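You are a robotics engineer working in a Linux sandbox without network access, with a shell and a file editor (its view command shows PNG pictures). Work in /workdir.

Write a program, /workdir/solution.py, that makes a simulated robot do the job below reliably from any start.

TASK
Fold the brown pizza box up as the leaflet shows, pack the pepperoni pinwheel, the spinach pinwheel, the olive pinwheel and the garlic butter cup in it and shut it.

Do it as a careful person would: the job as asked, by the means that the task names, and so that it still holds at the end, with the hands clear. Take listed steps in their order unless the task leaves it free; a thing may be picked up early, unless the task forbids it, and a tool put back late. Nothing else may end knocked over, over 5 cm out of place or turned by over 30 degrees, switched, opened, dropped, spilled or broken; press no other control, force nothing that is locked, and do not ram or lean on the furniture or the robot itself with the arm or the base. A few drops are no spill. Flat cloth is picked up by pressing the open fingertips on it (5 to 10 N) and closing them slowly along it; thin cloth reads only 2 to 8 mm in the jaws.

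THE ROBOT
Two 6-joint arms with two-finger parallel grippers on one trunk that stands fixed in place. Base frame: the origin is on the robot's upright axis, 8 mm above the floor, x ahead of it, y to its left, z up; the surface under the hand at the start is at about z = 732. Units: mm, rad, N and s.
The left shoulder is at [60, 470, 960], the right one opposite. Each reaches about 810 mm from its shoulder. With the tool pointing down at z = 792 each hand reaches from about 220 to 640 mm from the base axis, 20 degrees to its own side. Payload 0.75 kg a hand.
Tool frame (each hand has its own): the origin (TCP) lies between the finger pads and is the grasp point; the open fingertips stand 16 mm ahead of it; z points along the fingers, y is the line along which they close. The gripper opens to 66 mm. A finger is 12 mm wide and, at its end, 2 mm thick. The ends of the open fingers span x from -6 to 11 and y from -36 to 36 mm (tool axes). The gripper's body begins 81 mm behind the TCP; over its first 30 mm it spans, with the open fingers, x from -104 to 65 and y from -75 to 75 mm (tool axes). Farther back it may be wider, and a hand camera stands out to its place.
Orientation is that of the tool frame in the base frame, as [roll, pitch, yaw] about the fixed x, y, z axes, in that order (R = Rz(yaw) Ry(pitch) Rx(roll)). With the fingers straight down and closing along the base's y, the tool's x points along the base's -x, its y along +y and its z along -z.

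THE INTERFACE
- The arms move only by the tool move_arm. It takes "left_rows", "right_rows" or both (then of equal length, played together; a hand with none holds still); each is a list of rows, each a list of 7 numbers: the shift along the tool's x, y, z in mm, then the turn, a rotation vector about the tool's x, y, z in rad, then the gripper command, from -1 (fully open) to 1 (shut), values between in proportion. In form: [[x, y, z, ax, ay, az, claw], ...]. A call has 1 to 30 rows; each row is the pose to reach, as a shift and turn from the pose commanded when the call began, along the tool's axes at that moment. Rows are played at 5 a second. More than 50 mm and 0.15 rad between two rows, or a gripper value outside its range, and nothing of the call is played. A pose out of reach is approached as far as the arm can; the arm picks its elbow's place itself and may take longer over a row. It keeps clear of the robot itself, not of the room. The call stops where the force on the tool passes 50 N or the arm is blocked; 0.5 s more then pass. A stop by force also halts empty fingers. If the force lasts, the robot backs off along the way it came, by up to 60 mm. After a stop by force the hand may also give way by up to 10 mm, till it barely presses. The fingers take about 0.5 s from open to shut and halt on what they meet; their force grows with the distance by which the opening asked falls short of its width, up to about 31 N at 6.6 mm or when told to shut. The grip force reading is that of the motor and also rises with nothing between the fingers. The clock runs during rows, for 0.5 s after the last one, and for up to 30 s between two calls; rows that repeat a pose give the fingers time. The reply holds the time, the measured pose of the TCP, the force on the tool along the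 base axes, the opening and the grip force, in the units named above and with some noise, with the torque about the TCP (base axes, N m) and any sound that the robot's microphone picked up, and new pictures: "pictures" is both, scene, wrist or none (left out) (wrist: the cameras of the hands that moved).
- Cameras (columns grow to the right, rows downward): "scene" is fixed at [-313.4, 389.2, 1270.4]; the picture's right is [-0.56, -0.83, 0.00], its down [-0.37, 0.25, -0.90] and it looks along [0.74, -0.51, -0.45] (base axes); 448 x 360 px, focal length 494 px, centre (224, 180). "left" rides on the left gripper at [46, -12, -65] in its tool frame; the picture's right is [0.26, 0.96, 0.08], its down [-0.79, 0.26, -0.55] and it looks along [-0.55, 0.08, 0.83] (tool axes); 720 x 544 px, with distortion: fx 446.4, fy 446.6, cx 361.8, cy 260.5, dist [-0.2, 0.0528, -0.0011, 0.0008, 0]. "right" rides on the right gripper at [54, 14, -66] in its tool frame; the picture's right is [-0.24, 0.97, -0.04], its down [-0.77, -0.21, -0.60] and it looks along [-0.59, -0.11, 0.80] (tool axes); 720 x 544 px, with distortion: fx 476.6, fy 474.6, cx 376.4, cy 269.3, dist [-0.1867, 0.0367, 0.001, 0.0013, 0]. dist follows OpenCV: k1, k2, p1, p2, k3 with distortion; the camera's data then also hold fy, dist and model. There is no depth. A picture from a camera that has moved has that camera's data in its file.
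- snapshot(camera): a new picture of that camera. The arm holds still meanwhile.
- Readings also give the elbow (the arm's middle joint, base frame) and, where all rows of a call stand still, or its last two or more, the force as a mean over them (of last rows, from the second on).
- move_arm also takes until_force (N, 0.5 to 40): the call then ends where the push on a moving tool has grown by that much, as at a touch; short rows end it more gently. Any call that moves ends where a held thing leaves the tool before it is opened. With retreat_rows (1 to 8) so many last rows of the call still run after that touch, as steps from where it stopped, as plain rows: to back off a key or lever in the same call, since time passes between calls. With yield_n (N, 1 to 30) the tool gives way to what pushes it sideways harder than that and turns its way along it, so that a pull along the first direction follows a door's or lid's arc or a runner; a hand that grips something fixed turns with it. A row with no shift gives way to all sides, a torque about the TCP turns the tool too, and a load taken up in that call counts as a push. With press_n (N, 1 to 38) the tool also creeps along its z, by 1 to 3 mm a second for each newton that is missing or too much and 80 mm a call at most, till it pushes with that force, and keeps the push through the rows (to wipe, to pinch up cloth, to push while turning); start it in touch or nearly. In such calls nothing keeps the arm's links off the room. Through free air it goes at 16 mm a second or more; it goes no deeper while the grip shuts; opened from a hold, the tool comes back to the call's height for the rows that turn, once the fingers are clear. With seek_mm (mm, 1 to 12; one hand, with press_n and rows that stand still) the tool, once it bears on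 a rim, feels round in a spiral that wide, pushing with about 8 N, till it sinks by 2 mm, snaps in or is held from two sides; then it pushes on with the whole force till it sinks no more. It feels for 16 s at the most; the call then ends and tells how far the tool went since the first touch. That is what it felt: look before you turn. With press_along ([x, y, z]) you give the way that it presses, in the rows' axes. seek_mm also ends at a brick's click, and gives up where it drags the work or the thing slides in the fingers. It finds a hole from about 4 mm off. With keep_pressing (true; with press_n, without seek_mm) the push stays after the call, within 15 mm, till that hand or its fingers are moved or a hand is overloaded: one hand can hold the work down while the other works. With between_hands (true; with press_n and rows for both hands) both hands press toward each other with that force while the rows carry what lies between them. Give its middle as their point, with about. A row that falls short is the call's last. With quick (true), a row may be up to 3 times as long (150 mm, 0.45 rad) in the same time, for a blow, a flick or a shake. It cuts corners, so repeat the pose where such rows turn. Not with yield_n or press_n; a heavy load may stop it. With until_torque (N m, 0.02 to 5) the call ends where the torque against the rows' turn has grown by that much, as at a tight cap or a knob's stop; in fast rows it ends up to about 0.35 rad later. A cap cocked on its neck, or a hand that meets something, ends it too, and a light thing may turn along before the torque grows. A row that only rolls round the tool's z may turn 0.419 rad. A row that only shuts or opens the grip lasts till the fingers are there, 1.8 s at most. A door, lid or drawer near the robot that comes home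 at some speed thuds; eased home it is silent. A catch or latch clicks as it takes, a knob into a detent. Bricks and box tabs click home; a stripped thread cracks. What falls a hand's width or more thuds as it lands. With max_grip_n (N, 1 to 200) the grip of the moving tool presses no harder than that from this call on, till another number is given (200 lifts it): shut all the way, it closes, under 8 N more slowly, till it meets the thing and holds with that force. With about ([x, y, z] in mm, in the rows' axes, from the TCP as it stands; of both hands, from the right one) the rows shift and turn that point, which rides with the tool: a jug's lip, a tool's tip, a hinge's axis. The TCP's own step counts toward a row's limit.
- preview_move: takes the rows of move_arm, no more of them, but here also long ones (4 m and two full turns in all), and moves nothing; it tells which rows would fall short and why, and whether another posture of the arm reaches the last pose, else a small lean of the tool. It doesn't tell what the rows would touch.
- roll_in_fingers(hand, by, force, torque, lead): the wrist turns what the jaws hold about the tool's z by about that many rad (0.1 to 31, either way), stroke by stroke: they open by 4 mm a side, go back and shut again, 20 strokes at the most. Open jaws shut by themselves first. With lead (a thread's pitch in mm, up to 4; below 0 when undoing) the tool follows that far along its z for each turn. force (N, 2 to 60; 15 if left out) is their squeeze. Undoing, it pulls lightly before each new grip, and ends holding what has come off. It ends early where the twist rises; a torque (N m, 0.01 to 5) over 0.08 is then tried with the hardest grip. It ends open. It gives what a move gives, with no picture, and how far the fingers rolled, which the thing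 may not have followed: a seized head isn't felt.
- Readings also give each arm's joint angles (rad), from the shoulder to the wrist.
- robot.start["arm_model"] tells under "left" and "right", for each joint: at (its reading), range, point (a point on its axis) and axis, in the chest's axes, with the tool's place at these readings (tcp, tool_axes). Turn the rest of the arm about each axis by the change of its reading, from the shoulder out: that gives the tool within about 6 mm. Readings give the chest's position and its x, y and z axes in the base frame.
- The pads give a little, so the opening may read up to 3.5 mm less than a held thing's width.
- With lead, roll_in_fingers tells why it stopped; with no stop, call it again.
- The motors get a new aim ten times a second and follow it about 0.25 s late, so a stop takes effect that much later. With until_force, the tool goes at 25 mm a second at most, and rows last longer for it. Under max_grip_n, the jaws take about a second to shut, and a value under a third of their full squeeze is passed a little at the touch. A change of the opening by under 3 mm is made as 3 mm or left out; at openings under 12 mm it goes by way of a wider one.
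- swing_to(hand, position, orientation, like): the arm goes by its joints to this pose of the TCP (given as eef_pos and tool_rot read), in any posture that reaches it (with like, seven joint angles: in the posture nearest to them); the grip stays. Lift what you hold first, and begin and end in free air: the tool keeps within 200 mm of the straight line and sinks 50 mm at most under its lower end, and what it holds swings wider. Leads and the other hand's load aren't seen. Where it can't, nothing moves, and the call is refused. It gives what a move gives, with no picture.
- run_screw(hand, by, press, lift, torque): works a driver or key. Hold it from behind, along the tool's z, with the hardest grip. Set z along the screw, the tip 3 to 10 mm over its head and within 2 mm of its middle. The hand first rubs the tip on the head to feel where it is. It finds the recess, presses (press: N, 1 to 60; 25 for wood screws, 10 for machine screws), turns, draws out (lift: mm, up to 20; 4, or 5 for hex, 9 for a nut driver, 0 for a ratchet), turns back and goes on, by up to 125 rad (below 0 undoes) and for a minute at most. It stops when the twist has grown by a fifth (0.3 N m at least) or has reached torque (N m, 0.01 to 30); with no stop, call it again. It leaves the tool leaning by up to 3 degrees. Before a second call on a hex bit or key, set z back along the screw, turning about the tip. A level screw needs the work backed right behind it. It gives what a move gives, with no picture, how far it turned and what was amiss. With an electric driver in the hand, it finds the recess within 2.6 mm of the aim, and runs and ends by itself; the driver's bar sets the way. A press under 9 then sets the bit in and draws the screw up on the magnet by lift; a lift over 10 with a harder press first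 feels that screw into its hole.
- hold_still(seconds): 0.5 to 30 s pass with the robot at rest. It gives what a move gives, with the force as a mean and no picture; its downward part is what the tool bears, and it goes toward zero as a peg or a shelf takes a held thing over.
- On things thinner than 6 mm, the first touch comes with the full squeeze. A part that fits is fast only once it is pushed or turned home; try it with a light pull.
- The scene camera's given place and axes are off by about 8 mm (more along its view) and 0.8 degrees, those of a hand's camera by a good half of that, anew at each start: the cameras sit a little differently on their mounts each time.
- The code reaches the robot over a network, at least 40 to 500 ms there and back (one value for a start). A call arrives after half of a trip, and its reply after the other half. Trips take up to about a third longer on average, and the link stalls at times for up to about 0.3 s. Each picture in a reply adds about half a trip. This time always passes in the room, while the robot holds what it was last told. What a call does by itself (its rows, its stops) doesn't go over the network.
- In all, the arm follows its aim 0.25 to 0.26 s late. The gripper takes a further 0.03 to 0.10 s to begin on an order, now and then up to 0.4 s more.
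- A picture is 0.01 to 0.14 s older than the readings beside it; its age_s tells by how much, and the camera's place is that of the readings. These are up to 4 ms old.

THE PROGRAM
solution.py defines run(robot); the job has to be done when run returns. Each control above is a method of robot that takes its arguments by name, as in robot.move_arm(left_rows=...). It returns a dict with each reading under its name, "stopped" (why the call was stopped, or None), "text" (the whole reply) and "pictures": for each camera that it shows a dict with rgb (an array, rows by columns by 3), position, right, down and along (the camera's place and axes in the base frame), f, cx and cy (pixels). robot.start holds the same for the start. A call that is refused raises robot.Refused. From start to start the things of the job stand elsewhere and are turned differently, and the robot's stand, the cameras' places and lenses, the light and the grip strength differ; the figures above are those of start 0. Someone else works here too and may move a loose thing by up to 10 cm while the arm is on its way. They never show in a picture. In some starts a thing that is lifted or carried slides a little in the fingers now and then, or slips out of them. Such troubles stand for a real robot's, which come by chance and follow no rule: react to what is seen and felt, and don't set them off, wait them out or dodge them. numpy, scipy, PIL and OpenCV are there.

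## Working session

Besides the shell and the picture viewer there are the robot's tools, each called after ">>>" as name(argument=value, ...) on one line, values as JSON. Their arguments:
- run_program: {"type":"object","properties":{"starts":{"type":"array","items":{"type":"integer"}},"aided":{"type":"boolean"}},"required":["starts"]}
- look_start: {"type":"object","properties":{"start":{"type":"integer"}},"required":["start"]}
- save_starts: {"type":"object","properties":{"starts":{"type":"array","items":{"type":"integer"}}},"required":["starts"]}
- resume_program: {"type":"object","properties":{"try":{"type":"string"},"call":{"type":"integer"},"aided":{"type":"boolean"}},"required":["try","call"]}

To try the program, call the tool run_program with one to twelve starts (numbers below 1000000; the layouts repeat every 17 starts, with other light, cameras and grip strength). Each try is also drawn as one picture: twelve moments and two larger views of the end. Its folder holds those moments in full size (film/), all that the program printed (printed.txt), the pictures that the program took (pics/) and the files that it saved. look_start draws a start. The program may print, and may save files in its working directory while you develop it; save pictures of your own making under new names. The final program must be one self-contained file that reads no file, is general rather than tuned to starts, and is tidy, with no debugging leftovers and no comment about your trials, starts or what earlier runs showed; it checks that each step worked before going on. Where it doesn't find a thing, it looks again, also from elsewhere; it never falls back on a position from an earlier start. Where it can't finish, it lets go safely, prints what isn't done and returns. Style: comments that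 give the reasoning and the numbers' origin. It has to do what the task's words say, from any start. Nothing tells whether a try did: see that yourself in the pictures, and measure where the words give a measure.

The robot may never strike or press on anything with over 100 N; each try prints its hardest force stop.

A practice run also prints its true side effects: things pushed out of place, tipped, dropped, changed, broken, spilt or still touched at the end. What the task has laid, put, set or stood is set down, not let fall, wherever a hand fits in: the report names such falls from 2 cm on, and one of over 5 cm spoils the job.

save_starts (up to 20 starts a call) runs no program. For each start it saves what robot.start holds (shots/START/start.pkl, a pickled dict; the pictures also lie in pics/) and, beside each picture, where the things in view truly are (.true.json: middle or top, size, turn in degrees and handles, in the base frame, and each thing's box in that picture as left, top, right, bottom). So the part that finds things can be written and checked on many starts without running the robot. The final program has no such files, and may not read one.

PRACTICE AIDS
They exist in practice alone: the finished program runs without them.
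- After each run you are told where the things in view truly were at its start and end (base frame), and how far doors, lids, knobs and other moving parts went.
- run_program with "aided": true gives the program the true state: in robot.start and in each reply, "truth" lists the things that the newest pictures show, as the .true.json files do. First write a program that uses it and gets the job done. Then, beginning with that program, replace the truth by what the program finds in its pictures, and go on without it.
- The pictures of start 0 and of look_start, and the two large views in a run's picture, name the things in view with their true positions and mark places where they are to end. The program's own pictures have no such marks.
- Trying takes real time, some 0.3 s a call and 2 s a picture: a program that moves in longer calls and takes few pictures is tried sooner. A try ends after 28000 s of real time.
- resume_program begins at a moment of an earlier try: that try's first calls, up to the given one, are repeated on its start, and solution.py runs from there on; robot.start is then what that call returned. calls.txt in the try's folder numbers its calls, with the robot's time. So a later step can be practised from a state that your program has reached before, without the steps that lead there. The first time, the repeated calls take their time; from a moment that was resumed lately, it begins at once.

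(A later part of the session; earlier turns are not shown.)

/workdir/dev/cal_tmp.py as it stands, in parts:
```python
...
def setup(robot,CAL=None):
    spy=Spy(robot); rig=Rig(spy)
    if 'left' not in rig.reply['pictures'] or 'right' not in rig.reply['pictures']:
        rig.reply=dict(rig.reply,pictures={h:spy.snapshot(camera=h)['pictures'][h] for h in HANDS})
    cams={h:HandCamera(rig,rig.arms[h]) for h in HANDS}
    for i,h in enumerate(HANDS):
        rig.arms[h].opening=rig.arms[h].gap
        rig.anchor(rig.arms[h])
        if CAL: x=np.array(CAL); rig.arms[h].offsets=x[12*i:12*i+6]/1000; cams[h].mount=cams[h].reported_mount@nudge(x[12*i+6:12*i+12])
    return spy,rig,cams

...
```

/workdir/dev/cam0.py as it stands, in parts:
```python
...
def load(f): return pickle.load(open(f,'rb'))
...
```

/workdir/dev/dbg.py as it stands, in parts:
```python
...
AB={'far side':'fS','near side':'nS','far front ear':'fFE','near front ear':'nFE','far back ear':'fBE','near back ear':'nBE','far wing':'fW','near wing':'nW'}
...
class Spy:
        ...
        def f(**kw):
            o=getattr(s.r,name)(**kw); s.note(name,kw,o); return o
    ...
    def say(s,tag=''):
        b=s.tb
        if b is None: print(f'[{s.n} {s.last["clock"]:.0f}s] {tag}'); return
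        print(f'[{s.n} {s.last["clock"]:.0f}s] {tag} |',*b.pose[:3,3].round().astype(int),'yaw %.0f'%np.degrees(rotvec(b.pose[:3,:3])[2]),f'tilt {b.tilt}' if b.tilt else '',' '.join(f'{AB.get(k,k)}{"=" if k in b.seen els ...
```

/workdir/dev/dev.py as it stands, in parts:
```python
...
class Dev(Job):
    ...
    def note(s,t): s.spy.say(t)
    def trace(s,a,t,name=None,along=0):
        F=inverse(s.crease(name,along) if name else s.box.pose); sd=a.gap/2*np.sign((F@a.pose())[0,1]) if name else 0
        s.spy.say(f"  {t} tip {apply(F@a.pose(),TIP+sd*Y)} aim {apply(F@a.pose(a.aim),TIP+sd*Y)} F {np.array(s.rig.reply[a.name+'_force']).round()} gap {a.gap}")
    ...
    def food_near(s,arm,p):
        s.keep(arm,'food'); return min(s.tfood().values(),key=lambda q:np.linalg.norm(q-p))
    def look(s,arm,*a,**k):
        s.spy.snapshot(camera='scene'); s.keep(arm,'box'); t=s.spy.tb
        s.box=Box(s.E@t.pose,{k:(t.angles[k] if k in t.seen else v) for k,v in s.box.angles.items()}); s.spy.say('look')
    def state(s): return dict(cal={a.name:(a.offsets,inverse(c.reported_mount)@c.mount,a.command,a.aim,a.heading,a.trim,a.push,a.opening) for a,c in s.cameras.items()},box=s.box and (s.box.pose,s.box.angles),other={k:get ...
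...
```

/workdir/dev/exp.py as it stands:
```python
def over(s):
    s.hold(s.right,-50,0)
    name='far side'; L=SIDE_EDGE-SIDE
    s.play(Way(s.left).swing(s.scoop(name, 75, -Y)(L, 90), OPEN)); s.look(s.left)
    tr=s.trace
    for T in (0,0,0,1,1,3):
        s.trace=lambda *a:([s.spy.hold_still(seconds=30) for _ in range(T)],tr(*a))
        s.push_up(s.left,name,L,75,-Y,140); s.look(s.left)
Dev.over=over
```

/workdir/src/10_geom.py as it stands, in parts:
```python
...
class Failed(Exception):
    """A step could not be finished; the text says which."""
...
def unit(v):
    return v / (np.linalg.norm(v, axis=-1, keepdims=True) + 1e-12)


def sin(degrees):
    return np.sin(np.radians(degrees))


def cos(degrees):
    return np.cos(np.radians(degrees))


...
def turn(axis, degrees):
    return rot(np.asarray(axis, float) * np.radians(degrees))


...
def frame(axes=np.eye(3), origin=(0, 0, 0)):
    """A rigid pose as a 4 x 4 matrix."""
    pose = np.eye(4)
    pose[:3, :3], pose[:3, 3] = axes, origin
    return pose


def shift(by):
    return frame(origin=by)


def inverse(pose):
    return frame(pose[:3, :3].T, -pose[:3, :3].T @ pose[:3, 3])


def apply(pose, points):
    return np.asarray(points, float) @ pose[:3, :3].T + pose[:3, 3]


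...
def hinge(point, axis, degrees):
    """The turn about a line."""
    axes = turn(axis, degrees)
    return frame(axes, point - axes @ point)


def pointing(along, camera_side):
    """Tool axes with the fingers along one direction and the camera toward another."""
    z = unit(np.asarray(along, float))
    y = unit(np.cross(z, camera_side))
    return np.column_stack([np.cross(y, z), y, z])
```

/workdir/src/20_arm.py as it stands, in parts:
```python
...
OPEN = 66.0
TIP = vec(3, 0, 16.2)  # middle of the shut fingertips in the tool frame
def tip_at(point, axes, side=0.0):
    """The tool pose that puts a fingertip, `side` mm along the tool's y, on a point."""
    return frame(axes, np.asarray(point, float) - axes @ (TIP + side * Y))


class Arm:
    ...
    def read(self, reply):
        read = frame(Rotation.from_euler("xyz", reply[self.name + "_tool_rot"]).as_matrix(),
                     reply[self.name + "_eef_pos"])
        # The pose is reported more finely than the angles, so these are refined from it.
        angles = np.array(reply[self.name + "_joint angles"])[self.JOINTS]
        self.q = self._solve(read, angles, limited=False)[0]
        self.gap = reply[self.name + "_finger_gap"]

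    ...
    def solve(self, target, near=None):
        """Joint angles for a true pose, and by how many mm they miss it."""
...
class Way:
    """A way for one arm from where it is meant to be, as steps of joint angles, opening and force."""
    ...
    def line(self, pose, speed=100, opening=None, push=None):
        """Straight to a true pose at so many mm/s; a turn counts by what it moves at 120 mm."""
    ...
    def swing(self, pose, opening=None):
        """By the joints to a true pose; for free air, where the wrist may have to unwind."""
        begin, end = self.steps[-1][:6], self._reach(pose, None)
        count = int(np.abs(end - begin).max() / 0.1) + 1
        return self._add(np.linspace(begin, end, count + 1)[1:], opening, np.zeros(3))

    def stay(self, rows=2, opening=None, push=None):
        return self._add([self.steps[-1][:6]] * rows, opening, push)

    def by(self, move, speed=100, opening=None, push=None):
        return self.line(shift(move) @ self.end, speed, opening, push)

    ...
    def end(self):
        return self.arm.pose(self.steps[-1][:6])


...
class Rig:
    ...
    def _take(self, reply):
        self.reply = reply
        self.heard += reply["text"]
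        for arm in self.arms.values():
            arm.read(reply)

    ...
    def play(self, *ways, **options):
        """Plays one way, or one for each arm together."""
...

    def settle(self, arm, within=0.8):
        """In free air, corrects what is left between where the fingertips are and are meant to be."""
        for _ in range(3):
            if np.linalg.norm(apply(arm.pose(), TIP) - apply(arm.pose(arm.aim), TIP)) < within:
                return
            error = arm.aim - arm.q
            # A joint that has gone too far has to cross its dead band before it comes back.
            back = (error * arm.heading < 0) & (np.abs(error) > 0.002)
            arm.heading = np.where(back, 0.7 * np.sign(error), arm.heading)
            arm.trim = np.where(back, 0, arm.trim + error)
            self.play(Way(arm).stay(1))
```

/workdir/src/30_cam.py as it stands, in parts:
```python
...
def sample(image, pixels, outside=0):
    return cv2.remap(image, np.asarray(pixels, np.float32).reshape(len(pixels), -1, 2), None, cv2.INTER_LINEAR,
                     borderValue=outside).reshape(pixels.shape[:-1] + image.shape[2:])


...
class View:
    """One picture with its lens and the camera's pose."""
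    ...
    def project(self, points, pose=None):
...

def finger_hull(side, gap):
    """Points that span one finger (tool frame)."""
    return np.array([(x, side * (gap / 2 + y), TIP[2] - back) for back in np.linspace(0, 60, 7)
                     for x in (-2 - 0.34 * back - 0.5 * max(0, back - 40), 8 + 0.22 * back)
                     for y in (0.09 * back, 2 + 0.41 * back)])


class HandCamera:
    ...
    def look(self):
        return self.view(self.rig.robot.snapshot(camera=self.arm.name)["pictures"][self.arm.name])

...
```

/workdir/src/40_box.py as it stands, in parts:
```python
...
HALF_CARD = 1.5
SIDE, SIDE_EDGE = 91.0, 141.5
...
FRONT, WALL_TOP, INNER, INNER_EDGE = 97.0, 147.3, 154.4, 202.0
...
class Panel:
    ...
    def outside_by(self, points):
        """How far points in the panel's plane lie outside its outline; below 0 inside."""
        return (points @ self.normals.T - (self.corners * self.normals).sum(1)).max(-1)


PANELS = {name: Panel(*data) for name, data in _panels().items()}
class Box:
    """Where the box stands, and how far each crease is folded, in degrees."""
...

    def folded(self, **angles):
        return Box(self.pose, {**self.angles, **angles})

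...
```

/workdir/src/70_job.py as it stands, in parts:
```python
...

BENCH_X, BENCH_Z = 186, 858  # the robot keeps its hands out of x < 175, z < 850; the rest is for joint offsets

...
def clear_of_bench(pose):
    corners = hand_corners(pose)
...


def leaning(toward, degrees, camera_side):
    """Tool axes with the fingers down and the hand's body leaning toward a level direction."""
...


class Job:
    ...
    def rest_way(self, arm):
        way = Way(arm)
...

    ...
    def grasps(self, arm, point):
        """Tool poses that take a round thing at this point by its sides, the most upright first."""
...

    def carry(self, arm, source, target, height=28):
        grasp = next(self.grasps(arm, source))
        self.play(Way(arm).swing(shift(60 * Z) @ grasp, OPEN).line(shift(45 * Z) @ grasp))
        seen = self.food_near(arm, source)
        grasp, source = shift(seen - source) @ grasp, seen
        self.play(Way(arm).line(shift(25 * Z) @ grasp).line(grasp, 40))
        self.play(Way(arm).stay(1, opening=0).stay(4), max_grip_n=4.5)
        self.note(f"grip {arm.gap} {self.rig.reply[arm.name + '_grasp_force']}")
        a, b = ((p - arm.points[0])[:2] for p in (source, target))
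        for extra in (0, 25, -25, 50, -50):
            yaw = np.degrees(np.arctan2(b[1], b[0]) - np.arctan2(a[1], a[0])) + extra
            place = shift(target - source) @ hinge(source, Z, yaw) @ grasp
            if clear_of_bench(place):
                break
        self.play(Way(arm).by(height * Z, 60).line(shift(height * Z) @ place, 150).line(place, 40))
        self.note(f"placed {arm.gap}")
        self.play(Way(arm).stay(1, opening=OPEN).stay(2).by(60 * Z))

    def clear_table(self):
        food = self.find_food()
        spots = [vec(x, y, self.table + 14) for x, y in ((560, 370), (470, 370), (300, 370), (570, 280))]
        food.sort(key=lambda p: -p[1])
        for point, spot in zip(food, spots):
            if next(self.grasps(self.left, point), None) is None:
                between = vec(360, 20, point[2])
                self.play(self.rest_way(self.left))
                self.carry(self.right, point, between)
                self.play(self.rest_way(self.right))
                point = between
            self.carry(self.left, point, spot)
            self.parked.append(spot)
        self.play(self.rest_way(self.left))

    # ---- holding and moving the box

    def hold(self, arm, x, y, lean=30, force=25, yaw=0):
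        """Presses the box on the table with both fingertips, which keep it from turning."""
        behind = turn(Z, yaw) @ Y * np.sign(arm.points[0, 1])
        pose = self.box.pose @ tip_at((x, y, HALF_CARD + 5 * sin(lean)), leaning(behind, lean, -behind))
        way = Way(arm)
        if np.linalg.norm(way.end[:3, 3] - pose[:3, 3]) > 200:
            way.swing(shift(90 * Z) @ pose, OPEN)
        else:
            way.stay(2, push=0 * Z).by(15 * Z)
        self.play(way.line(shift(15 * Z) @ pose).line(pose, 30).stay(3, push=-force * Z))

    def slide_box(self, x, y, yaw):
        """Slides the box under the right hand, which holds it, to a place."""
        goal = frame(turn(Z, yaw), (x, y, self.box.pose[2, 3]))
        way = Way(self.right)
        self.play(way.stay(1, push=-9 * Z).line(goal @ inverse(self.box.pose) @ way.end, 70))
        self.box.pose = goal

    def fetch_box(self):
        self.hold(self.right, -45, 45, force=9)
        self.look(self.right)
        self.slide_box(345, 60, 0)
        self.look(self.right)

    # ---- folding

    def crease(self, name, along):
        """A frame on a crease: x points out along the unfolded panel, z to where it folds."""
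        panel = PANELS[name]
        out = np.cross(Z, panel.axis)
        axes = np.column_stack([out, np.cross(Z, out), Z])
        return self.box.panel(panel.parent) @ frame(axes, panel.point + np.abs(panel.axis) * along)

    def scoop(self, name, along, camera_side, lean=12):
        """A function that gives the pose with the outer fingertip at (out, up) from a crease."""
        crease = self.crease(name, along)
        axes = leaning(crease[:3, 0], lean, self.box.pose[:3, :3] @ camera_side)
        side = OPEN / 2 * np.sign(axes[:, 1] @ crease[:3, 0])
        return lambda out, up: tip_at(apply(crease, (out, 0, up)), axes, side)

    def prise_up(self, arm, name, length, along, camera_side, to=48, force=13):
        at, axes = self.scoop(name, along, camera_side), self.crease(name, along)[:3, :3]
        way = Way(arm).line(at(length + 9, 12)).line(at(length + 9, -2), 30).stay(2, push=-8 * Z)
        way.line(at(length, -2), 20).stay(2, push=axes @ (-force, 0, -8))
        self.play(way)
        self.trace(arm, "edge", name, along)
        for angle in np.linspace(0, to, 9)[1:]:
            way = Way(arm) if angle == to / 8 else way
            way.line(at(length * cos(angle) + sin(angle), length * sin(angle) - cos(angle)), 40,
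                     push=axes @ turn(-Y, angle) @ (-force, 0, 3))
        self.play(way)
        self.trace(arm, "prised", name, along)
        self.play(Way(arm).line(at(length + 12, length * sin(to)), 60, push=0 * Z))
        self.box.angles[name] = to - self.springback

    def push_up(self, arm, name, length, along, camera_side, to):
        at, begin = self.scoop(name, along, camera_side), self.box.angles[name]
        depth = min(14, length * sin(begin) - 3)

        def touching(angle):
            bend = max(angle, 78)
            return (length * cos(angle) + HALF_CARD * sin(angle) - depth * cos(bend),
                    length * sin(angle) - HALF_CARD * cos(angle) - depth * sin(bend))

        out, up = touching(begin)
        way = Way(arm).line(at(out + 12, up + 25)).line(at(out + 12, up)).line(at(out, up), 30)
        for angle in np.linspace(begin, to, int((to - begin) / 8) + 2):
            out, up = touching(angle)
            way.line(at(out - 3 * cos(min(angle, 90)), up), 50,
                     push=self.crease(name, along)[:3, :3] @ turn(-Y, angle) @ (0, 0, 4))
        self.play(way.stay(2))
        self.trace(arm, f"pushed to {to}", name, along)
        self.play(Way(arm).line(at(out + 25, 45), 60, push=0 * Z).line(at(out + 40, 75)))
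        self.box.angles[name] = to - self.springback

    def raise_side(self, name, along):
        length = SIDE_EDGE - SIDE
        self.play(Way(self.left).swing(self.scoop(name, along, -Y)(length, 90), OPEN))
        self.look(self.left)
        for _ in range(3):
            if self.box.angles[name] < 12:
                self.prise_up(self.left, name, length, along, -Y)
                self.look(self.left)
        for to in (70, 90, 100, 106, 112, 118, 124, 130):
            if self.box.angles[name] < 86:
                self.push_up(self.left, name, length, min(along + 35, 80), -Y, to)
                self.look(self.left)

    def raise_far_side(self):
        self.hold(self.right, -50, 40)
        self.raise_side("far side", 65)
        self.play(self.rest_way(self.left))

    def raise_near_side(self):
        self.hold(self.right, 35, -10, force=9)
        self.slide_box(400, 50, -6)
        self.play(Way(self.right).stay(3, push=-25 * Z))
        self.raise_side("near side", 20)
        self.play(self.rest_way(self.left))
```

```bash
cd /workdir
python3 - <<'E'
s=open('src/30_cam.py').read()
s=s.replace('''def finger_hull(side, gap):
    """Points that span one finger (tool frame)."""
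    return np.array([(x, side * (gap / 2 + y), TIP[2] - back) for back in np.linspace(0, 60, 7)''','''def finger_hull(side, gap, step=10):
    """The four corners of a finger's cross-section, every so many mm from its tip (tool frame)."""
    return np.array([(x, side * (gap / 2 + y), TIP[2] - back) for back in range(0, 61, step)''')
open('src/30_cam.py','w').write(s)
s=open('src/40_box.py').read()
s=s.replace("def folded(self, **angles):","def folded(self, angles):")
open('src/40_box.py','w').write(s)
s=open('src/20_arm.py').read()
s=s.replace('''    def settle(self''','''    def wait(self, seconds):
        self._take(self.robot.hold_still(seconds=seconds))

    def settle(self''')
open('src/20_arm.py','w').write(s)
s=open('src/70_job.py').read()
s=s[:s.index("    # ---- holding and moving the box")]+'''    # ---- holding and moving the box

    def over(self, arm, pose, opening=OPEN, height=75):
        """A way that lifts the hand over the walls and brings it above a pose."""
        way = Way(arm).stay(2 if arm.push.any() else 1, push=0 * Z)
        lifted = [shift(max(0, self.table + height - apply(p, TIP)[2]) * Z) @ p for p in (way.end, pose)]
        way.line(lifted[0])
        if np.abs(arm.solve(lifted[1])[0] - arm.aim).max() < 1:
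            return way.line(lifted[1], 150, opening)
        return way.by(30 * Z).swing(shift(30 * Z) @ lifted[1], opening).line(lifted[1])

    def hold(self, arm, x, y, lean=30, force=25):
        """Presses the box on the table with both fingertips, which keep it from turning."""
        behind = Y * np.sign(arm.points[0, 1])
        pose = self.box.pose @ tip_at((x, y, HALF_CARD + 5 * sin(lean)), leaning(behind, lean, -behind))
        self.play(self.over(arm, pose).line(shift(12 * Z) @ pose).line(pose, 30).stay(3, push=-force * Z))

    def slide_box(self, arm, x, y, yaw):
        """Slides the box to a place under the hand that holds it."""
        goal, force = frame(turn(Z, yaw), (x, y, self.box.pose[2, 3])), arm.push
        for _ in range(4):
            self.look(arm)
            move = goal @ inverse(self.box.pose)
            if np.linalg.norm(goal[:3, 3] - self.box.pose[:3, 3]) < 6 and abs(move[0, 1]) < sin(2):
                self.play(Way(arm).stay(3, push=force))
                return
            way = Way(arm)
            target = move @ way.end
            drag = 5 * unit(target[:3, 3] - way.end[:3, 3])
            self.play(way.stay(2, push=drag - 12 * Z).line(target, 70).stay(1, push=-12 * Z))
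            self.trace(arm, "slid")
            self.box.pose = goal
        raise Failed("the box does not slide to where both hands reach it")

    # ---- folding

    def crease(self, name, along):
        """A frame on a crease: x points out along the unfolded panel, z to where it folds."""
        panel = PANELS[name]
        out = np.cross(Z, panel.axis)
        axes = np.column_stack([out, np.cross(Z, out), Z])
        return self.box.panel(panel.parent) @ frame(axes, panel.point + np.abs(panel.axis) * along)

    def scoop(self, name, along, camera_side, lean=12):
        """A function that gives the pose with the outer fingertip at (out, up) from a crease."""
        crease = self.crease(name, along)
        axes = leaning(crease[:3, 0], lean, self.box.pose[:3, :3] @ camera_side)
        side = OPEN / 2 * np.sign(axes[:, 1] @ crease[:3, 0])
        return lambda out, up: tip_at(apply(crease, (out, 0, up)), axes, side)

    def prise_up(self, arm, name, length, along, camera_side, to=48, force=13):
        at, axes = self.scoop(name, along, camera_side), self.crease(name, along)[:3, :3]
        way = Way(arm).line(at(length + 9, 12)).line(at(length + 9, -2), 30).stay(2, push=-8 * Z)
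        self.play(way.line(at(length, -2), 20).stay(2, push=axes @ (-force, 0, -8)))
        self.trace(arm, "edge", name, along)
        way = Way(arm)
        for angle in np.linspace(0, to, 9)[1:]:
            way.line(at(length * cos(angle) + sin(angle), length * sin(angle) - cos(angle)), 40,
                     push=axes @ turn(-Y, angle) @ (-force, 0, 3))
        self.play(way.stay(5))
        self.trace(arm, "prised", name, along)
        self.play(Way(arm).line(at(length + 12, length * sin(to)), 60, push=0 * Z))
        self.box.angles[name] = to / 2

    def touching(self, name, angle, pose, opening):
        """Moves a pose along a panel's normal till the fingers just touch its outer face."""
        panel = self.box.folded({name: angle}).panel(name)
        sides = (1, -1) if opening < 10 else (np.sign(pose[:3, 1] @ self.crease(name, 0)[:3, 0]),)
        hull = np.vstack([finger_hull(side, opening, 1) for side in sides])
        local = apply(inverse(panel) @ pose, hull)
        pose = shift(-(local[PANELS[name].outside_by(local) < 0, 2].max() + HALF_CARD) * panel[:3, 2]) @ pose
        return pose @ shift(-max(0, self.table + 3 - apply(pose, hull)[:, 2].min()) * Z)

    def bend(self, arm, name, at, radius, to, opening=OPEN, force=4, dwell=8):
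        """Pushes a panel round its crease, keeps it there till the crease has set, and lets it back."""
        def pose(angle):
            return self.touching(name, angle, at(radius * cos(angle), radius * sin(angle)), opening)

        axes, begin = self.crease(name, 0)[:3, :3], self.box.angles[name]

        def off(angle):
            return shift(12 * unit(axes @ turn(-Y, angle) @ -Z * (1, 1, 0))) @ pose(angle)

        way = self.over(arm, off(begin), opening, 70 if opening < 10 else 30).line(off(begin))
        for angle in np.linspace(begin, to, int((to - begin) / 10) + 2):
            way.line(pose(angle), 50, push=axes @ turn(-Y, angle) @ (0, 0, force))
        self.play(way)
        self.rig.wait(dwell)
        self.trace(arm, f"pushed to {to}", name, 0)
        way, rest = Way(arm), SET * to
        for angle in np.linspace(to, rest - 8, 5)[1:]:
            way.line(pose(angle), 60, push=0 * Z)
        way.line(off(rest - 8))
        self.play(way.by((self.table + 75 - apply(way.end, TIP)[2]) * Z))
        self.box.angles[name] = rest

    def lift_edge(self, arm, name, length, along, camera_side):
        self.play(self.over(arm, self.scoop(name, along, camera_side)(length, 0)))
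        for _ in range(4):
            self.look(arm)
            if self.box.angles[name] > 12:
                return
            self.prise_up(arm, name, length, along, camera_side)
        raise Failed(f"the {name} does not come off the table")

    def raise_panel(self, arm, name, length, alongs, camera_side, to):
        self.lift_edge(arm, name, length, alongs[0], camera_side)
        self.bend(arm, name, self.scoop(name, alongs[1], camera_side), length - 13, to)
        self.look(arm)

    def raise_sides(self):
        self.hold(self.right, -50, 40)
        self.slide_box(self.right, 345, 50, 0)
        self.raise_panel(self.left, "far side", SIDE_EDGE - SIDE, (65, 82), -Y, 140)
        self.play(self.rest_way(self.left))
        self.hold(self.right, 35, 35)
        self.slide_box(self.right, 400, 50, -9)
        self.raise_panel(self.left, "near side", SIDE_EDGE - SIDE, (65, 82), -Y, 140)

    def fold_ear(self, arm, name):
        behind = self.box.pose[:3, 1] * np.sign(arm.points[0, 1])
        axes = leaning(behind, 12, -behind)
        crease = self.crease(name, np.sign(PANELS[name].corners[0, 0]) * (SIDE + 28))
        self.bend(arm, name, lambda out, up: tip_at(apply(crease, (out, 0, up)), axes), 36, 140, opening=0, force=1.5)
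        self.look(arm)

    def fold_ears(self):
        self.play(self.rest_way(self.right))
        self.hold(self.left, 0, 40, force=15)
        self.look(self.left)
        for side in ("far", "near"):
            self.fold_ear(self.right, side + " back ear")
        self.play(self.rest_way(self.left))
        self.hold(self.right, 0, -50, force=20)
        self.look(self.right)
        for side in ("far", "near"):
            self.fold_ear(self.left, side + " front ear")

    def raise_front(self):
        arm, length = self.left, INNER_EDGE - FRONT
        self.play(self.over(arm, self.scoop("front", 0, X)(length, 0)))
        self.look(arm)
        self.prise_up(arm, "top", INNER_EDGE - WALL_TOP, 0, X, to=50, force=8)
        self.look(arm)
        at, inward = self.scoop("front", 0, X), -self.box.pose[:3, 1]
        out, _, up = apply(inverse(self.crease("front", 0)) @ self.box.panel("inner"), (0, INNER_EDGE, 0))
        way = Way(arm).line(at(out + 12, max(2, up - 18))).line(at(out - 5, max(2, up - 18)), 40)
        way.line(at(70, 25), 50, push=2 * inward).line(at(35, 42), 50).line(at(0, 42), 50, push=6 * inward)
        self.play(way)
        self.rig.wait(8)
        self.trace(arm, "front up", "front")
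        self.look(arm)
        self.play(Way(arm).line(at(100, 50), 70, push=0 * Z))
'''
s=s.replace("BENCH_X, BENCH_Z =","SET = 0.6\nBENCH_X, BENCH_Z =")
open('src/70_job.py','w').write(s)
E
echo > dev/exp.py
```

```text
(no output)
```

```bash
cd /workdir && python3 - <<'E'
s=open('src/70_job.py').read()
s=s.replace('''        self.play(self.rest_way(self.right))
        self.hold(self.left, 0, 40, force=15)
        self.look(self.left)
        for side in ("far", "near"):
            self.fold_ear(self.right, side + " back ear")
        self.play(self.rest_way(self.left))
        self.hold(self.right, 0, -50, force=20)
        self.look(self.right)
        for side in ("far", "near"):
            self.fold_ear(self.left, side + " front ear")
''','''        for folder, holder, end, y in ((self.left, self.right, "front", -30), (self.right, self.left, "back", 40)):
            self.play(self.rest_way(folder))
            self.hold(holder, 0, y, force=12)
            self.look(holder)
            for side in ("far", "near"):
                self.fold_ear(folder, f"{side} {end} ear")
''')
s=s.replace('''        arm, length = self.left, INNER_EDGE - FRONT
''','''        arm, length = self.left, INNER_EDGE - FRONT
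        self.slide_box(arm, 380, 30, 0)
        self.play(self.rest_way(arm))
        self.hold(self.right, 0, -15, force=20)
''')
s=s.replace("max_grip_n=4.5","max_grip_n=2")
s+='''
    def roll_over(self):
        arm, crease = self.left, self.crease("front", 0)
        axes = pointing(-Z, self.box.pose[:3, 0])
        inward = -self.box.pose[:3, 1]

        def at(out, up, opening=OPEN):
            return tip_at(apply(crease, (out + opening / 2, 0, up)), axes)

        self.play(Way(arm).by(60 * Z).line(at(75, 112)).line(at(65, 66)).line(at(0, 68), 40, push=5 * inward))
        self.trace(arm, "up", "front")
        self.look(arm)
        for out, up, opening, push in ((-17, 68, OPEN, 5 * inward), (-29, 62, OPEN, 3 * inward - 3 * Z),
                                       (-36, 50, OPEN, -4 * Z), (-36, 36, 60, -3 * Z), (-27, 25, 40, 0 * Z),
                                       (-17, 18, 22, 0 * Z)):
            self.play(Way(arm).line(at(out, up, opening), 25, opening, push), max_grip_n=200)
            self.trace(arm, f"roll {out} {up}", "front")
            self.look(arm)
        self.play(Way(arm).line(at(-3.5, 16, 0), 15, 0).stay(3))
        self.look(arm)
        self.play(Way(arm).stay(2, opening=40).by(70 * Z))
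        self.look(arm)
'''
open('src/70_job.py','w').write(s)
s=open('mock').read()
s=s.replace("roll=0)\n","roll=0); touch=set()\n")
s=s.replace("""                for nm,pn in PANELS.items():
""","""                for nm,pn in PANELS.items():
                    l=apply(inverse(s.box.panel(nm)),F)
                    if nm!='floor' and np.hypot(np.maximum(pn.outside_by(l),0),l[:,2]).min()<6: touch.add(a.name[0]+':'+AB.get(nm,nm))
""")
s=s.replace("if bad: print('  ',[(f.function,f.lineno) for f in inspect.stack()[1:3]],bad)","if bad or touch: print('  ',*[f'{f.function}:{f.lineno}' for f in inspect.stack()[1:3]],bad or '',*sorted(touch))")
s=s.replace("j.rig.settle=lambda","j.rig.wait=j.rig.settle=lambda")
open('mock','w').write(s)
s=open('dev/dev.py').read()
s=s.replace("""        s.box=Box(s.E@t.pose,{k:(t.angles[k] if k in t.seen else v) for k,v in s.box.angles.items()}); s.spy.say('look')""","""        s.box=Box(s.E@t.pose,{k:(t.angles[k] if k in t.seen else v) for k,v in s.box.angles.items()}); s.spy.say('look')""")
open('dev/dev.py','w').write(s)
E
./mk calibrate,clear_table,raise_sides,fold_ears,raise_front,roll_over && ./mock
```

```text
raise_sides
   slide_box:629 raise_sides:712  r:front r:inner r:nFE r:nS r:top
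   prise_up:653 lift_edge:702  l:fS
   prise_up:659 lift_edge:702  l:fS
   bend:686 raise_panel:707 {'hands': 5.58} l:fFE l:fS
   bend:693 raise_panel:707 {'hands': 5.58}
   hold:615 raise_sides:715  r:fS
   slide_box:629 raise_sides:716 {'box': 2.0} r:fS
   slide_box:624 raise_sides:716  r:fS
   lift_edge:697 raise_panel:706  r:fS
   prise_up:653 lift_edge:702  l:nS r:fS
   prise_up:659 lift_edge:702  l:nS r:fS
   prise_up:661 lift_edge:702  r:fS
   bend:686 raise_panel:707 {'hands': 8.19} l:nFE l:nS r:fS
   bend:693 raise_panel:707 {'hands': 8.19} r:fS
fold_ears
   fold_ears:728 <module>:48  r:fS
   hold:615 fold_ears:729  r:fS
   bend:686 fold_ear:723  l:fFE
   bend:686 fold_ear:723  l:nFE
   hold:615 fold_ears:729  l:fFE l:nFE
   bend:686 fold_ear:723  l:fFE l:nFE r:fBE
   bend:693 fold_ear:723  l:fFE l:nFE
   bend:686 fold_ear:723 {'bench': 4.07} l:fFE l:nFE r:nBE
   bend:693 fold_ear:723  l:fFE l:nFE
raise_front
   slide_box:629 raise_front:736  l:fFE l:nFE
   slide_box:624 raise_front:736  l:fFE l:nFE
   raise_front:737 <module>:48  l:fFE l:nFE
   prise_up:653 raise_front:741  l:inner
   prise_up:659 raise_front:741  l:inner
   raise_front:747 <module>:48 {'hands': 21.99} l:inner
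   raise_front:751 <module>:48 {'hands': 21.99}
roll_over
   roll_over:767 <module>:48 {'hands': 23.13}
   roll_over:767 <module>:48 {'hands': 20.52}
   roll_over:770 <module>:48 {'hands': 20.52}
   roll_over:772 <module>:48 {'hands': 21.63}
seconds 249.8
```

```bash
cd /workdir && python3 - <<'E'
s=open('src/70_job.py').read()
s=s.replace("self.hold(self.right, -50, 40)","self.hold(self.right, -45, 12)").replace('"far side", SIDE_EDGE - SIDE, (65, 82)','"far side", SIDE_EDGE - SIDE, (45, 82)')
s=s.replace("self.hold(self.right, 35, 35)","self.hold(self.right, 15, 8)").replace('"near side", SIDE_EDGE - SIDE, (65, 82)','"near side", SIDE_EDGE - SIDE, (45, 82)').replace("400, 50, -9","403, 50, -9").replace("345, 50, 0","345, 60, 0")
s=s.replace('"back", 40)','"back", 12)').replace("self.hold(self.right, 0, -15, force=20)","self.hold(self.right, 0, -20, force=20)")
s=s.replace('''        axes = leaning(behind, 12, -behind)
        crease = self.crease(name, np.sign(PANELS[name].corners[0, 0]) * (SIDE + 28))
''','''        side = np.sign(PANELS[name].corners[0, 0])
        axes = leaning(behind - 0.5 * side * self.box.pose[:3, 0], 13, -behind)
        crease = self.crease(name, side * (SIDE + 32))
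''')
open('src/70_job.py','w').write(s)
E
./mk calibrate,clear_table,raise_sides,fold_ears,raise_front,roll_over && ./mock
```

```text
raise_sides
   slide_box:629 raise_sides:712  r:front r:inner r:nFE r:nS r:top
   prise_up:653 lift_edge:702  l:fS
   prise_up:659 lift_edge:702  l:fS
   bend:686 raise_panel:707  l:fFE l:fS
   slide_box:629 raise_sides:716  r:fS
   prise_up:653 lift_edge:702  l:nS
   prise_up:659 lift_edge:702 {'hands': 25.38} l:nS
   prise_up:661 lift_edge:702 {'hands': 25.38}
   bend:686 raise_panel:707 {'hands': 12.01} l:nFE l:nS
   bend:693 raise_panel:707 {'hands': 12.01}
fold_ears
   bend:686 fold_ear:724  l:fFE
   bend:686 fold_ear:724  l:nFE
   bend:686 fold_ear:724 {'hands': 27.62} r:fBE
   bend:693 fold_ear:724 {'hands': 27.62}
   bend:686 fold_ear:724 {'hands': 27.62} r:nBE
   bend:693 fold_ear:724 {'hands': 27.62}
raise_front
   slide_box:629 raise_front:737 {'box': 11.39}
   prise_up:653 raise_front:742  l:inner
   prise_up:659 raise_front:742  l:inner
   raise_front:748 <module>:48 {'hands': 26.91} l:inner
   raise_front:752 <module>:48 {'hands': 26.91}
roll_over
   roll_over:768 <module>:48 {'hands': 27.47}
   roll_over:768 <module>:48 {'hands': 24.8}
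   roll_over:771 <module>:48 {'hands': 24.8}
   roll_over:773 <module>:48 {'hands': 25.98}
seconds 248.2
```

```bash
cd /workdir && python3 - <<'E'
s=open('src/70_job.py').read()
s=s.replace("def hold(self, arm, x, y, lean=30, force=25)","def hold(self, arm, x, y, lean=35, force=25)")
a=s.index("    def carry(self"); b=s.index("    def clear_table")
s=s[:a]+'''    def plan_carry(self, arm, source, target, height):
        for grasp in self.grasps(arm, source):
            a, b = ((p - arm.points[0])[:2] for p in (source, target))
            for extra in (0, 25, -25, 50, -50, 75, -75):
                yaw = np.degrees(np.arctan2(b[1], b[0]) - np.arctan2(a[1], a[0])) + extra
                place = shift(target - source) @ hinge(source, Z, yaw) @ grasp
                try:
                    way = Way(arm).swing(grasp)
                    first = len(way.steps)
                    way.by(height * Z).line(shift(height * Z) @ place).line(place)
                except Failed:
                    continue
                if clear_of_bench(place) and min(step[4] for step in way.steps[first:]) > 0.2:
                    return grasp, place

    def carry(self, arm, source, target, height=28):
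        grasp, place = self.plan_carry(arm, source, target, height)
        self.play(Way(arm).swing(shift(60 * Z) @ grasp, OPEN).line(shift(45 * Z) @ grasp))
        seen = self.food_near(arm, source)
        grasp, source = shift(seen - source) @ grasp, seen
        self.play(Way(arm).line(shift(25 * Z) @ grasp).line(grasp, 40))
        self.play(Way(arm).stay(1, opening=0).stay(4), max_grip_n=2)
        self.note(f"grip {arm.gap} {self.rig.reply[arm.name + '_grasp_force']}")
        self.play(Way(arm).by(height * Z, 60).line(shift(height * Z) @ place, 150).line(place, 40))
        self.note(f"placed {arm.gap} {self.rig.reply[arm.name + '_grasp_force']}")
        self.play(Way(arm).stay(1, opening=OPEN).stay(2).by(60 * Z))

'''+s[b:]
open('src/70_job.py','w').write(s)
E
./mk calibrate,clear_table,raise_sides,fold_ears,raise_front,roll_over && ./mock | grep '{'
```

```text
   bend:695 raise_panel:716 {'hands': 14.63} l:nFE l:nS
   bend:702 raise_panel:716 {'hands': 14.63}
   hold:624 fold_ears:739 {'box': 11.45}
   bend:695 fold_ear:733 {'box': 11.45} r:fBE
   bend:702 fold_ear:733 {'box': 11.45}
   bend:695 fold_ear:733 {'box': 11.45} r:nBE
   bend:702 fold_ear:733 {'box': 11.45}
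   slide_box:638 raise_front:746 {'box': 5.59}
   slide_box:633 raise_front:746 {'box': 11.45}
   raise_front:747 <module>:48 {'box': 11.45}
```

>>> run_program(starts=[7,16], aided=true)

```text
start 7: the program ran to its end; ended at 170 s after 66 calls; force stops 0; side effects: side order is still touched; side order right side is still touched; picture: runs/017_start7/film.png
truly, at the start (base frame, mm): brown pizza box middle [450.0, -235.0, 743.0], turned 176.0 degrees; pepperoni pinwheel middle [432.0, 153.0, 752.0], turned 10.0 degrees; brown pizza box inside top [450.0, -237.0, 745.0], turned 176.0 degrees; spinach pinwheel middle [550.0, 144.0, 752.0], turned 178.0 degrees; olive pinwheel middle [624.0, 138.0, 752.0], turned 91.0 degrees; garlic butter cup middle [331.0, 94.0, 752.0], turned -84.0 degrees; brown pizza box right side middle [333.0, -227.0, 743.0], turned to 0.0 degrees (shut 90.0, open 0.0); brown pizza box back wall middle [441.0, -357.0, 743.0], turned to -0.0 degrees (shut 90.0, open 0.0); brown pizza box front wall middle [459.0, -113.0, 743.0], turned to -0.0 degrees (shut 90.0, open 0.0); brown pizza box left side middle [567.0, -244.0, 743.0], turned to 0.0 degrees (shut 90.0, open 0.0); brown pizza box right back ear middle [325.0, -348.0, 743.0], turned to 0.0 degrees (shut 90.0, open 0.0); brown pizza box right front ear middle [342.0, -105.0, 743.0], turned to -0.0 degrees (shut 90.0, open 0.0); brown pizza box wall top middle [461.0, -85.0, 743.0], turned to -0.0 degrees (shut 90.0, open 0.0); brown pizza box left back ear middle [558.0, -365.0, 743.0], turned to 0.0 degrees (shut 90.0, open 0.0); brown pizza box inner wall middle [463.0, -56.0, 743.0], turned to 0.0 degrees (shut 90.0, open 0.0); brown pizza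 box left front ear middle [576.0, -122.0, 743.0], turned to -0.0 degrees (shut 90.0, open 0.0)
truly, at the end (base frame, mm): brown pizza box middle [355.0, 52.0, 744.0], turned -180.0 degrees; pepperoni pinwheel middle [563.0, 372.0, 752.0], turned 39.0 degrees; brown pizza box inside top [355.0, 50.0, 745.0], turned -180.0 degrees; spinach pinwheel middle [474.0, 372.0, 752.0], turned -161.0 degrees; olive pinwheel middle [302.0, 370.0, 752.0], turned 176.0 degrees; garlic butter cup middle [575.0, 282.0, 752.0], turned -51.0 degrees; brown pizza box right side middle [238.0, 52.0, 743.0], turned to -0.8 degrees (shut 90.0, open 0.0); brown pizza box right front ear middle [238.0, 174.0, 743.0], turned to 0.0 degrees (shut 90.0, open 0.0); brown pizza box front wall middle [355.0, 174.0, 744.0], turned to 0.0 degrees (shut 90.0, open 0.0); brown pizza box wall top middle [354.0, 203.0, 744.0], turned to 0.0 degrees (shut 90.0, open 0.0); brown pizza box inner wall middle [354.0, 232.0, 744.0], turned to 0.0 degrees (shut 90.0, open 0.0); brown pizza box right back ear middle [238.0, -70.0, 743.0], turned to 0.1 degrees (shut 90.0, open 0.0); brown pizza box back wall middle [355.0, -70.0, 744.0], turned to -0.1 degrees (shut 90.0, open 0.0); brown pizza box left side middle [472.0, 52.0, 744.0], turned to 0.0 degrees (shut 90.0, open 0.0); brown pizza box left front ear middle [472.0, 175.0, 744.0], turned to 0.0 degrees (shut 90.0, open 0.0); brown pizza box left back ear middle [472.0, -69.0, 744.0], turned to 0.1 degrees (shut 90.0, open 0.0)
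truly, parts that move: brown pizza box right side turns from 90 (shut) to 0 (open) degrees: 0 at the start, -0.8 to 0 on the way, -0.8 at the end; brown pizza box back wall turns from 90 (shut) to 0 (open) degrees: -0 at the start, -0.1 to -0 on the way, -0.1 at the end; brown pizza box front wall turns from 90 (shut) to 0 (open) degrees: -0 at the start, -0 to -0 on the way, 0 at the end; brown pizza box left side turns from 90 (shut) to 0 (open) degrees: 0 at the start, 0 to 0 on the way, 0 at the end; brown pizza box right back ear turns from 90 (shut) to 0 (open) degrees: 0 at the start, 0 to 0.1 on the way, 0.1 at the end; brown pizza box right front ear turns from 90 (shut) to 0 (open) degrees: -0 at the start, -0 to -0 on the way, 0 at the end; brown pizza box wall top turns from 90 (shut) to 0 (open) degrees: -0 at the start, -0 to -0 on the way, 0 at the end; brown pizza box left back ear turns from 90 (shut) to 0 (open) degrees: 0 at the start, 0 to 0.1 on the way, 0.1 at the end

start 16: the program ran to its end; ended at 185 s after 75 calls; force stops 1, the hardest at 50 N; side effects: side order is still touched; picture: runs/017_start16/film.png
truly, at the start (base frame, mm): brown pizza box middle [320.0, -168.0, 750.0], turned -178.0 degrees; pepperoni pinwheel middle [511.0, 148.0, 759.0], turned -9.0 degrees; brown pizza box inside top [320.0, -170.0, 751.0], turned -178.0 degrees; spinach pinwheel middle [319.0, 66.0, 759.0], turned -29.0 degrees; olive pinwheel middle [441.0, 13.0, 759.0], turned -143.0 degrees; garlic butter cup middle [423.0, 157.0, 759.0], turned 50.0 degrees; brown pizza box inner wall middle [314.0, 12.0, 750.0], turned to 0.0 degrees (shut 90.0, open 0.0); brown pizza box wall top middle [315.0, -17.0, 750.0],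 turned to -0.0 degrees (shut 90.0, open 0.0); brown pizza box front wall middle [316.0, -46.0, 750.0], turned to -0.0 degrees (shut 90.0, open 0.0); brown pizza box left front ear middle [433.0, -41.0, 750.0], turned to -0.0 degrees (shut 90.0, open 0.0); brown pizza box right front ear middle [199.0, -50.0, 750.0], turned to -0.0 degrees (shut 90.0, open 0.0); brown pizza box right side middle [203.0, -172.0, 750.0], turned to 0.0 degrees (shut 90.0, open 0.0); brown pizza box left side middle [437.0, -164.0, 750.0], turned to 0.0 degrees (shut 90.0, open 0.0); brown pizza box back wall middle [325.0, -290.0, 750.0], turned to -0.0 degrees (shut 90.0, open 0.0); brown pizza box right back ear middle [208.0, -294.0, 750.0], turned to 0.0 degrees (shut 90.0, open 0.0); brown pizza box left back ear middle [442.0, -285.0, 750.0], turned to 0.0 degrees (shut 90.0, open 0.0)
truly, at the end (base frame, mm): brown pizza box middle [332.0, 60.0, 750.0], turned -180.0 degrees; pepperoni pinwheel middle [461.0, 371.0, 759.0], turned 12.0 degrees; brown pizza box inside top [332.0, 59.0, 751.0], turned -180.0 degrees; spinach pinwheel middle [293.0, 372.0, 759.0], turned 5.0 degrees; olive pinwheel middle [563.0, 279.0, 759.0], turned -114.0 degrees; garlic butter cup middle [553.0, 369.0, 759.0], turned 79.0 degrees; brown pizza box left side middle [449.0, 60.0, 750.0], turned to 0.3 degrees (shut 90.0, open 0.0); brown pizza box right side middle [215.0, 60.0, 750.0], turned to 0.0 degrees (shut 90.0, open 0.0); brown pizza box left front ear middle [449.0, 183.0, 750.0], turned to 0.0 degrees (shut 90.0, open 0.0); brown pizza box front wall middle [332.0, 183.0, 750.0], turned to 0.0 degrees (shut 90.0, open 0.0); brown pizza box back wall middle [332.0, -62.0, 750.0], turned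 to 0.0 degrees (shut 90.0, open 0.0); brown pizza box right back ear middle [215.0, -62.0, 750.0], turned to 0.1 degrees (shut 90.0, open 0.0); brown pizza box right front ear middle [215.0, 183.0, 750.0], turned to 0.1 degrees (shut 90.0, open 0.0); brown pizza box wall top middle [332.0, 211.0, 750.0], turned to -0.0 degrees (shut 90.0, open 0.0); brown pizza box left back ear middle [449.0, -61.0, 750.0], turned to 0.1 degrees (shut 90.0, open 0.0); brown pizza box inner wall middle [332.0, 240.0, 750.0], turned to -0.0 degrees (shut 90.0, open 0.0)
truly, parts that move: brown pizza box inner wall turns from 90 (shut) to 0 (open) degrees: 0 at the start, 0 to 0 on the way, -0 at the end; brown pizza box wall top turns from 90 (shut) to 0 (open) degrees: -0 at the start, -0 to -0 on the way, -0 at the end; brown pizza box front wall turns from 90 (shut) to 0 (open) degrees: -0 at the start, -0 to -0 on the way, 0 at the end; brown pizza box left front ear turns from 90 (shut) to 0 (open) degrees: -0 at the start, -0 to -0 on the way, 0 at the end; brown pizza box right front ear turns from 90 (shut) to 0 (open) degrees: -0 at the start, -0 to 0.1 on the way, 0.1 at the end; brown pizza box right side turns from 90 (shut) to 0 (open) degrees: 0 at the start, 0 to 0 on the way, 0 at the end; brown pizza box left side turns from 90 (shut) to 0 (open) degrees: 0 at the start, 0 to 0.3 on the way, 0.3 at the end; brown pizza box back wall turns from 90 (shut) to 0 (open) degrees: -0 at the start, -0 to -0 on the way, 0 at the end
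```

```bash
cd /workdir && ./pr . 190
```

```text
== runs/017_start16
STEP calibrate call 2
cal med 0.29 [-28. -5. -6.2 67. -26. 53. -2.7 -2.2 3.9 -1.4 10.2 -2. ] [-2.1 -1.1 -3. 14.5 -62.1 14.2 -0.9 -0.4 -0.4 5.6 -3.7 1.7] [12.7 0.3 2.2 5.7] [191, 125, 168, 101, 117, 118, 158, 81, 
STEP clear_table call 31
[36 86s] grip 50.7 2.1 | 320 -168 750 yaw 2 
[37 90s] placed 50.7 2.3 | 320 -168 750 yaw 2 
[42 101s] grip 44.9 3.9 | 320 -168 750 yaw 2 
[43 104s] placed 44.9 4.4 | 320 -168 750 yaw 2 
[48 115s] grip 45.0 3.7 | 320 -168 750 yaw 2 
[49 119s] placed 44.7 4.9 | 320 -168 750 yaw 2 
[54 132s] grip 44.8 2.8 | 321 -168 750 yaw 2 
[55 136s] placed 44.7 3.2 | 320 -168 750 yaw 2 
STEP raise_sides call 58
[62 156s] look | 320 -168 750 yaw 2 
[63 161s] slid tip [-20.2 235.6 2.4] aim [-23.2 240.2 4.4] F [-6. -16. 20.] gap 65.9 | 337 53 750 yaw -1 
[65 161s] look | 337 53 750 yaw -1 
[66 164s] slid tip [-46.8 19.1 2.4] aim [-51.5 23.3 4.4] F [-4. -13. 18.] gap 66.0 | 335 59 750 yaw -1 
[68 164s] look | 335 59 750 yaw -1 
[73 179s] look | 335 59 750 yaw -0 
[74 184s] edge tip [51.7 0.9 -0.9] aim [50.5 0. -2. ] F [24. -7. 3.] gap 66.0 | 335 59 750 yaw -0 
 # 75 ['stops so far: 1, the hardest at 50 N', 'stopped in row 3 (right hand): the force on the tool passed its limit at 50 N (the readings are from after the stop); the commanded pose is no
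^^^^^^^^^^^^^^^^^^^^^^^^^^^^^^
 File "solution.py", line 668, in prise_up
 self.play(way.stay(5))
 ~~~~~~~~~^^^^^^^^^^^^^
 File "solution.py", line 298, in play
 raise Failed(self.reply["text"])
<run_path>.Failed: clock: 184.7
left joints allow a turn about the tool's z of: [5.236, -0.873]
stops so far: 1, the hardest at 50 N
stopped in row 3 (right hand): the force on the tool passed its limit at 50 N (the readings are from after the stop); the commanded pose is now the measured one
== runs/017_start7
STEP calibrate call 2
cal med 0.23 [-16.8 -2.2 -2.9 51.4 15.2 -24.8 3.5 0.5 -11.8 3.9 -1.9 -5.4] [-6.9 5.6 -10.7 36.2 19.3 10.2 -5.2 -4.7 -5.3 0. 2.4 -4.3] [-2. 1.5 1.4 0. ] [201, 157, 208, 184, 129, 143, 194, 14
STEP clear_table call 31
[36 86s] grip 46.2 1.9 | 450 -235 743 yaw -4 
[37 90s] placed 45.9 2.6 | 450 -235 743 yaw -4 
[42 101s] grip 47.2 3.3 | 450 -235 743 yaw -4 
[43 105s] placed 47.2 3.6 | 450 -235 743 yaw -4 
[48 118s] grip 45.5 3.8 | 450 -235 743 yaw -4 
[49 123s] placed 45.2 2.9 | 450 -235 743 yaw -4 
[54 136s] grip 44.6 4.2 | 450 -235 743 yaw -4 
[55 140s] placed 44.6 3.7 | 450 -235 743 yaw -4 
STEP raise_sides call 58
[62 160s] look | 450 -235 743 yaw -4 
[63 167s] slid tip [-165.5 289.8 -0.1] aim [-169.9 294.1 3.8] F [-4. -15. 19.] gap 66.0 | 380 19 743 yaw -1 
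[65 167s] look | 380 19 743 yaw -1 
 # 66 ["right hand out of reach, approached as far as the arm can: row 6 (row 6: the arm would meet the robot's body; short by 4.0 mm and 0.0 rad)"]
ne 638, in slide_box
 self.play(way.stay(2, push=drag - 12 * Z).line(target, 70).stay(1, push=-12 * Z))
 ~~~~~~~~~^^^^^^^^^^^^^^^^^^^^^^^^^^^^^^^^^^^^^^^^^^^^^^^^^^^^^^^^^^^^^^^^^^^^^^^^
 File "solution.py", line 298, in play
 raise Failed(self.reply["text"])
<run_path>.Failed: clock: 170.0
right hand out of reach, approached as far as the arm can: row 6 (row 6: the arm would meet the robot's body; short by 4.0 mm and 0.0 rad)
right joints allow a turn about the tool's z of: [0.175, -3.142]
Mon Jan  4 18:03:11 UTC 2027
```

```bash
cd /workdir && cat > dev/mosaic.py <<'E'
import sys,pickle,json,glob
exec(''.join(open(f).read() for f in sorted(glob.glob('/workdir/src/[1-4]*.py'))))
T=[]
for s in range(17):
    st=pickle.load(open(f'/workdir/shots/{s}/start.pkl','rb'))
    tr=[t for f in glob.glob(f'/workdir/shots/{s}/pics/*.true.json') for t in (lambda j:j if isinstance(j,list) else j['things'])(json.load(open(f))) if 'pizza' in t['name'] and 'centre' in t]
    z=np.median([t['centre'][2] for t in tr])-1.5
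    xs,ys=np.arange(800,50,-3.),np.arange(600,-660,-3.)
    P=np.stack(np.broadcast_arrays(xs[:,None],ys[None],z),-1); out=np.zeros(P.shape,np.float32)
    for c in ('left','right','scene'):
        v=View(st['pictures'][c]); im=sample(v.rgb,v.project(P)); out=np.where(im.sum(2,keepdims=True)>out.sum(2,keepdims=True)*(.6 if c=='scene' else 1),im,out)
    out=np.ascontiguousarray(out[...,::-1]).astype(np.uint8)
    for x in (200,300,500,600): cv2.line(out,(0,(800-x)//3),(420,(800-x)//3),(255,200,0),1)
    for y in (400,0): cv2.line(out,((600-y)//3,0),((600-y)//3,250),(255,200,0),1)
    cv2.putText(out,str(s),(3,18),0,.6,(0,255,255),2); T.append(out)
T+=[T[0]*0]*3
cv2.imwrite('/workdir/v/sheet.png',np.vstack([np.hstack(T[i:i+4]) for i in range(0,20,4)]))
E
python3 dev/mosaic.py
```

```text
(no output)
```

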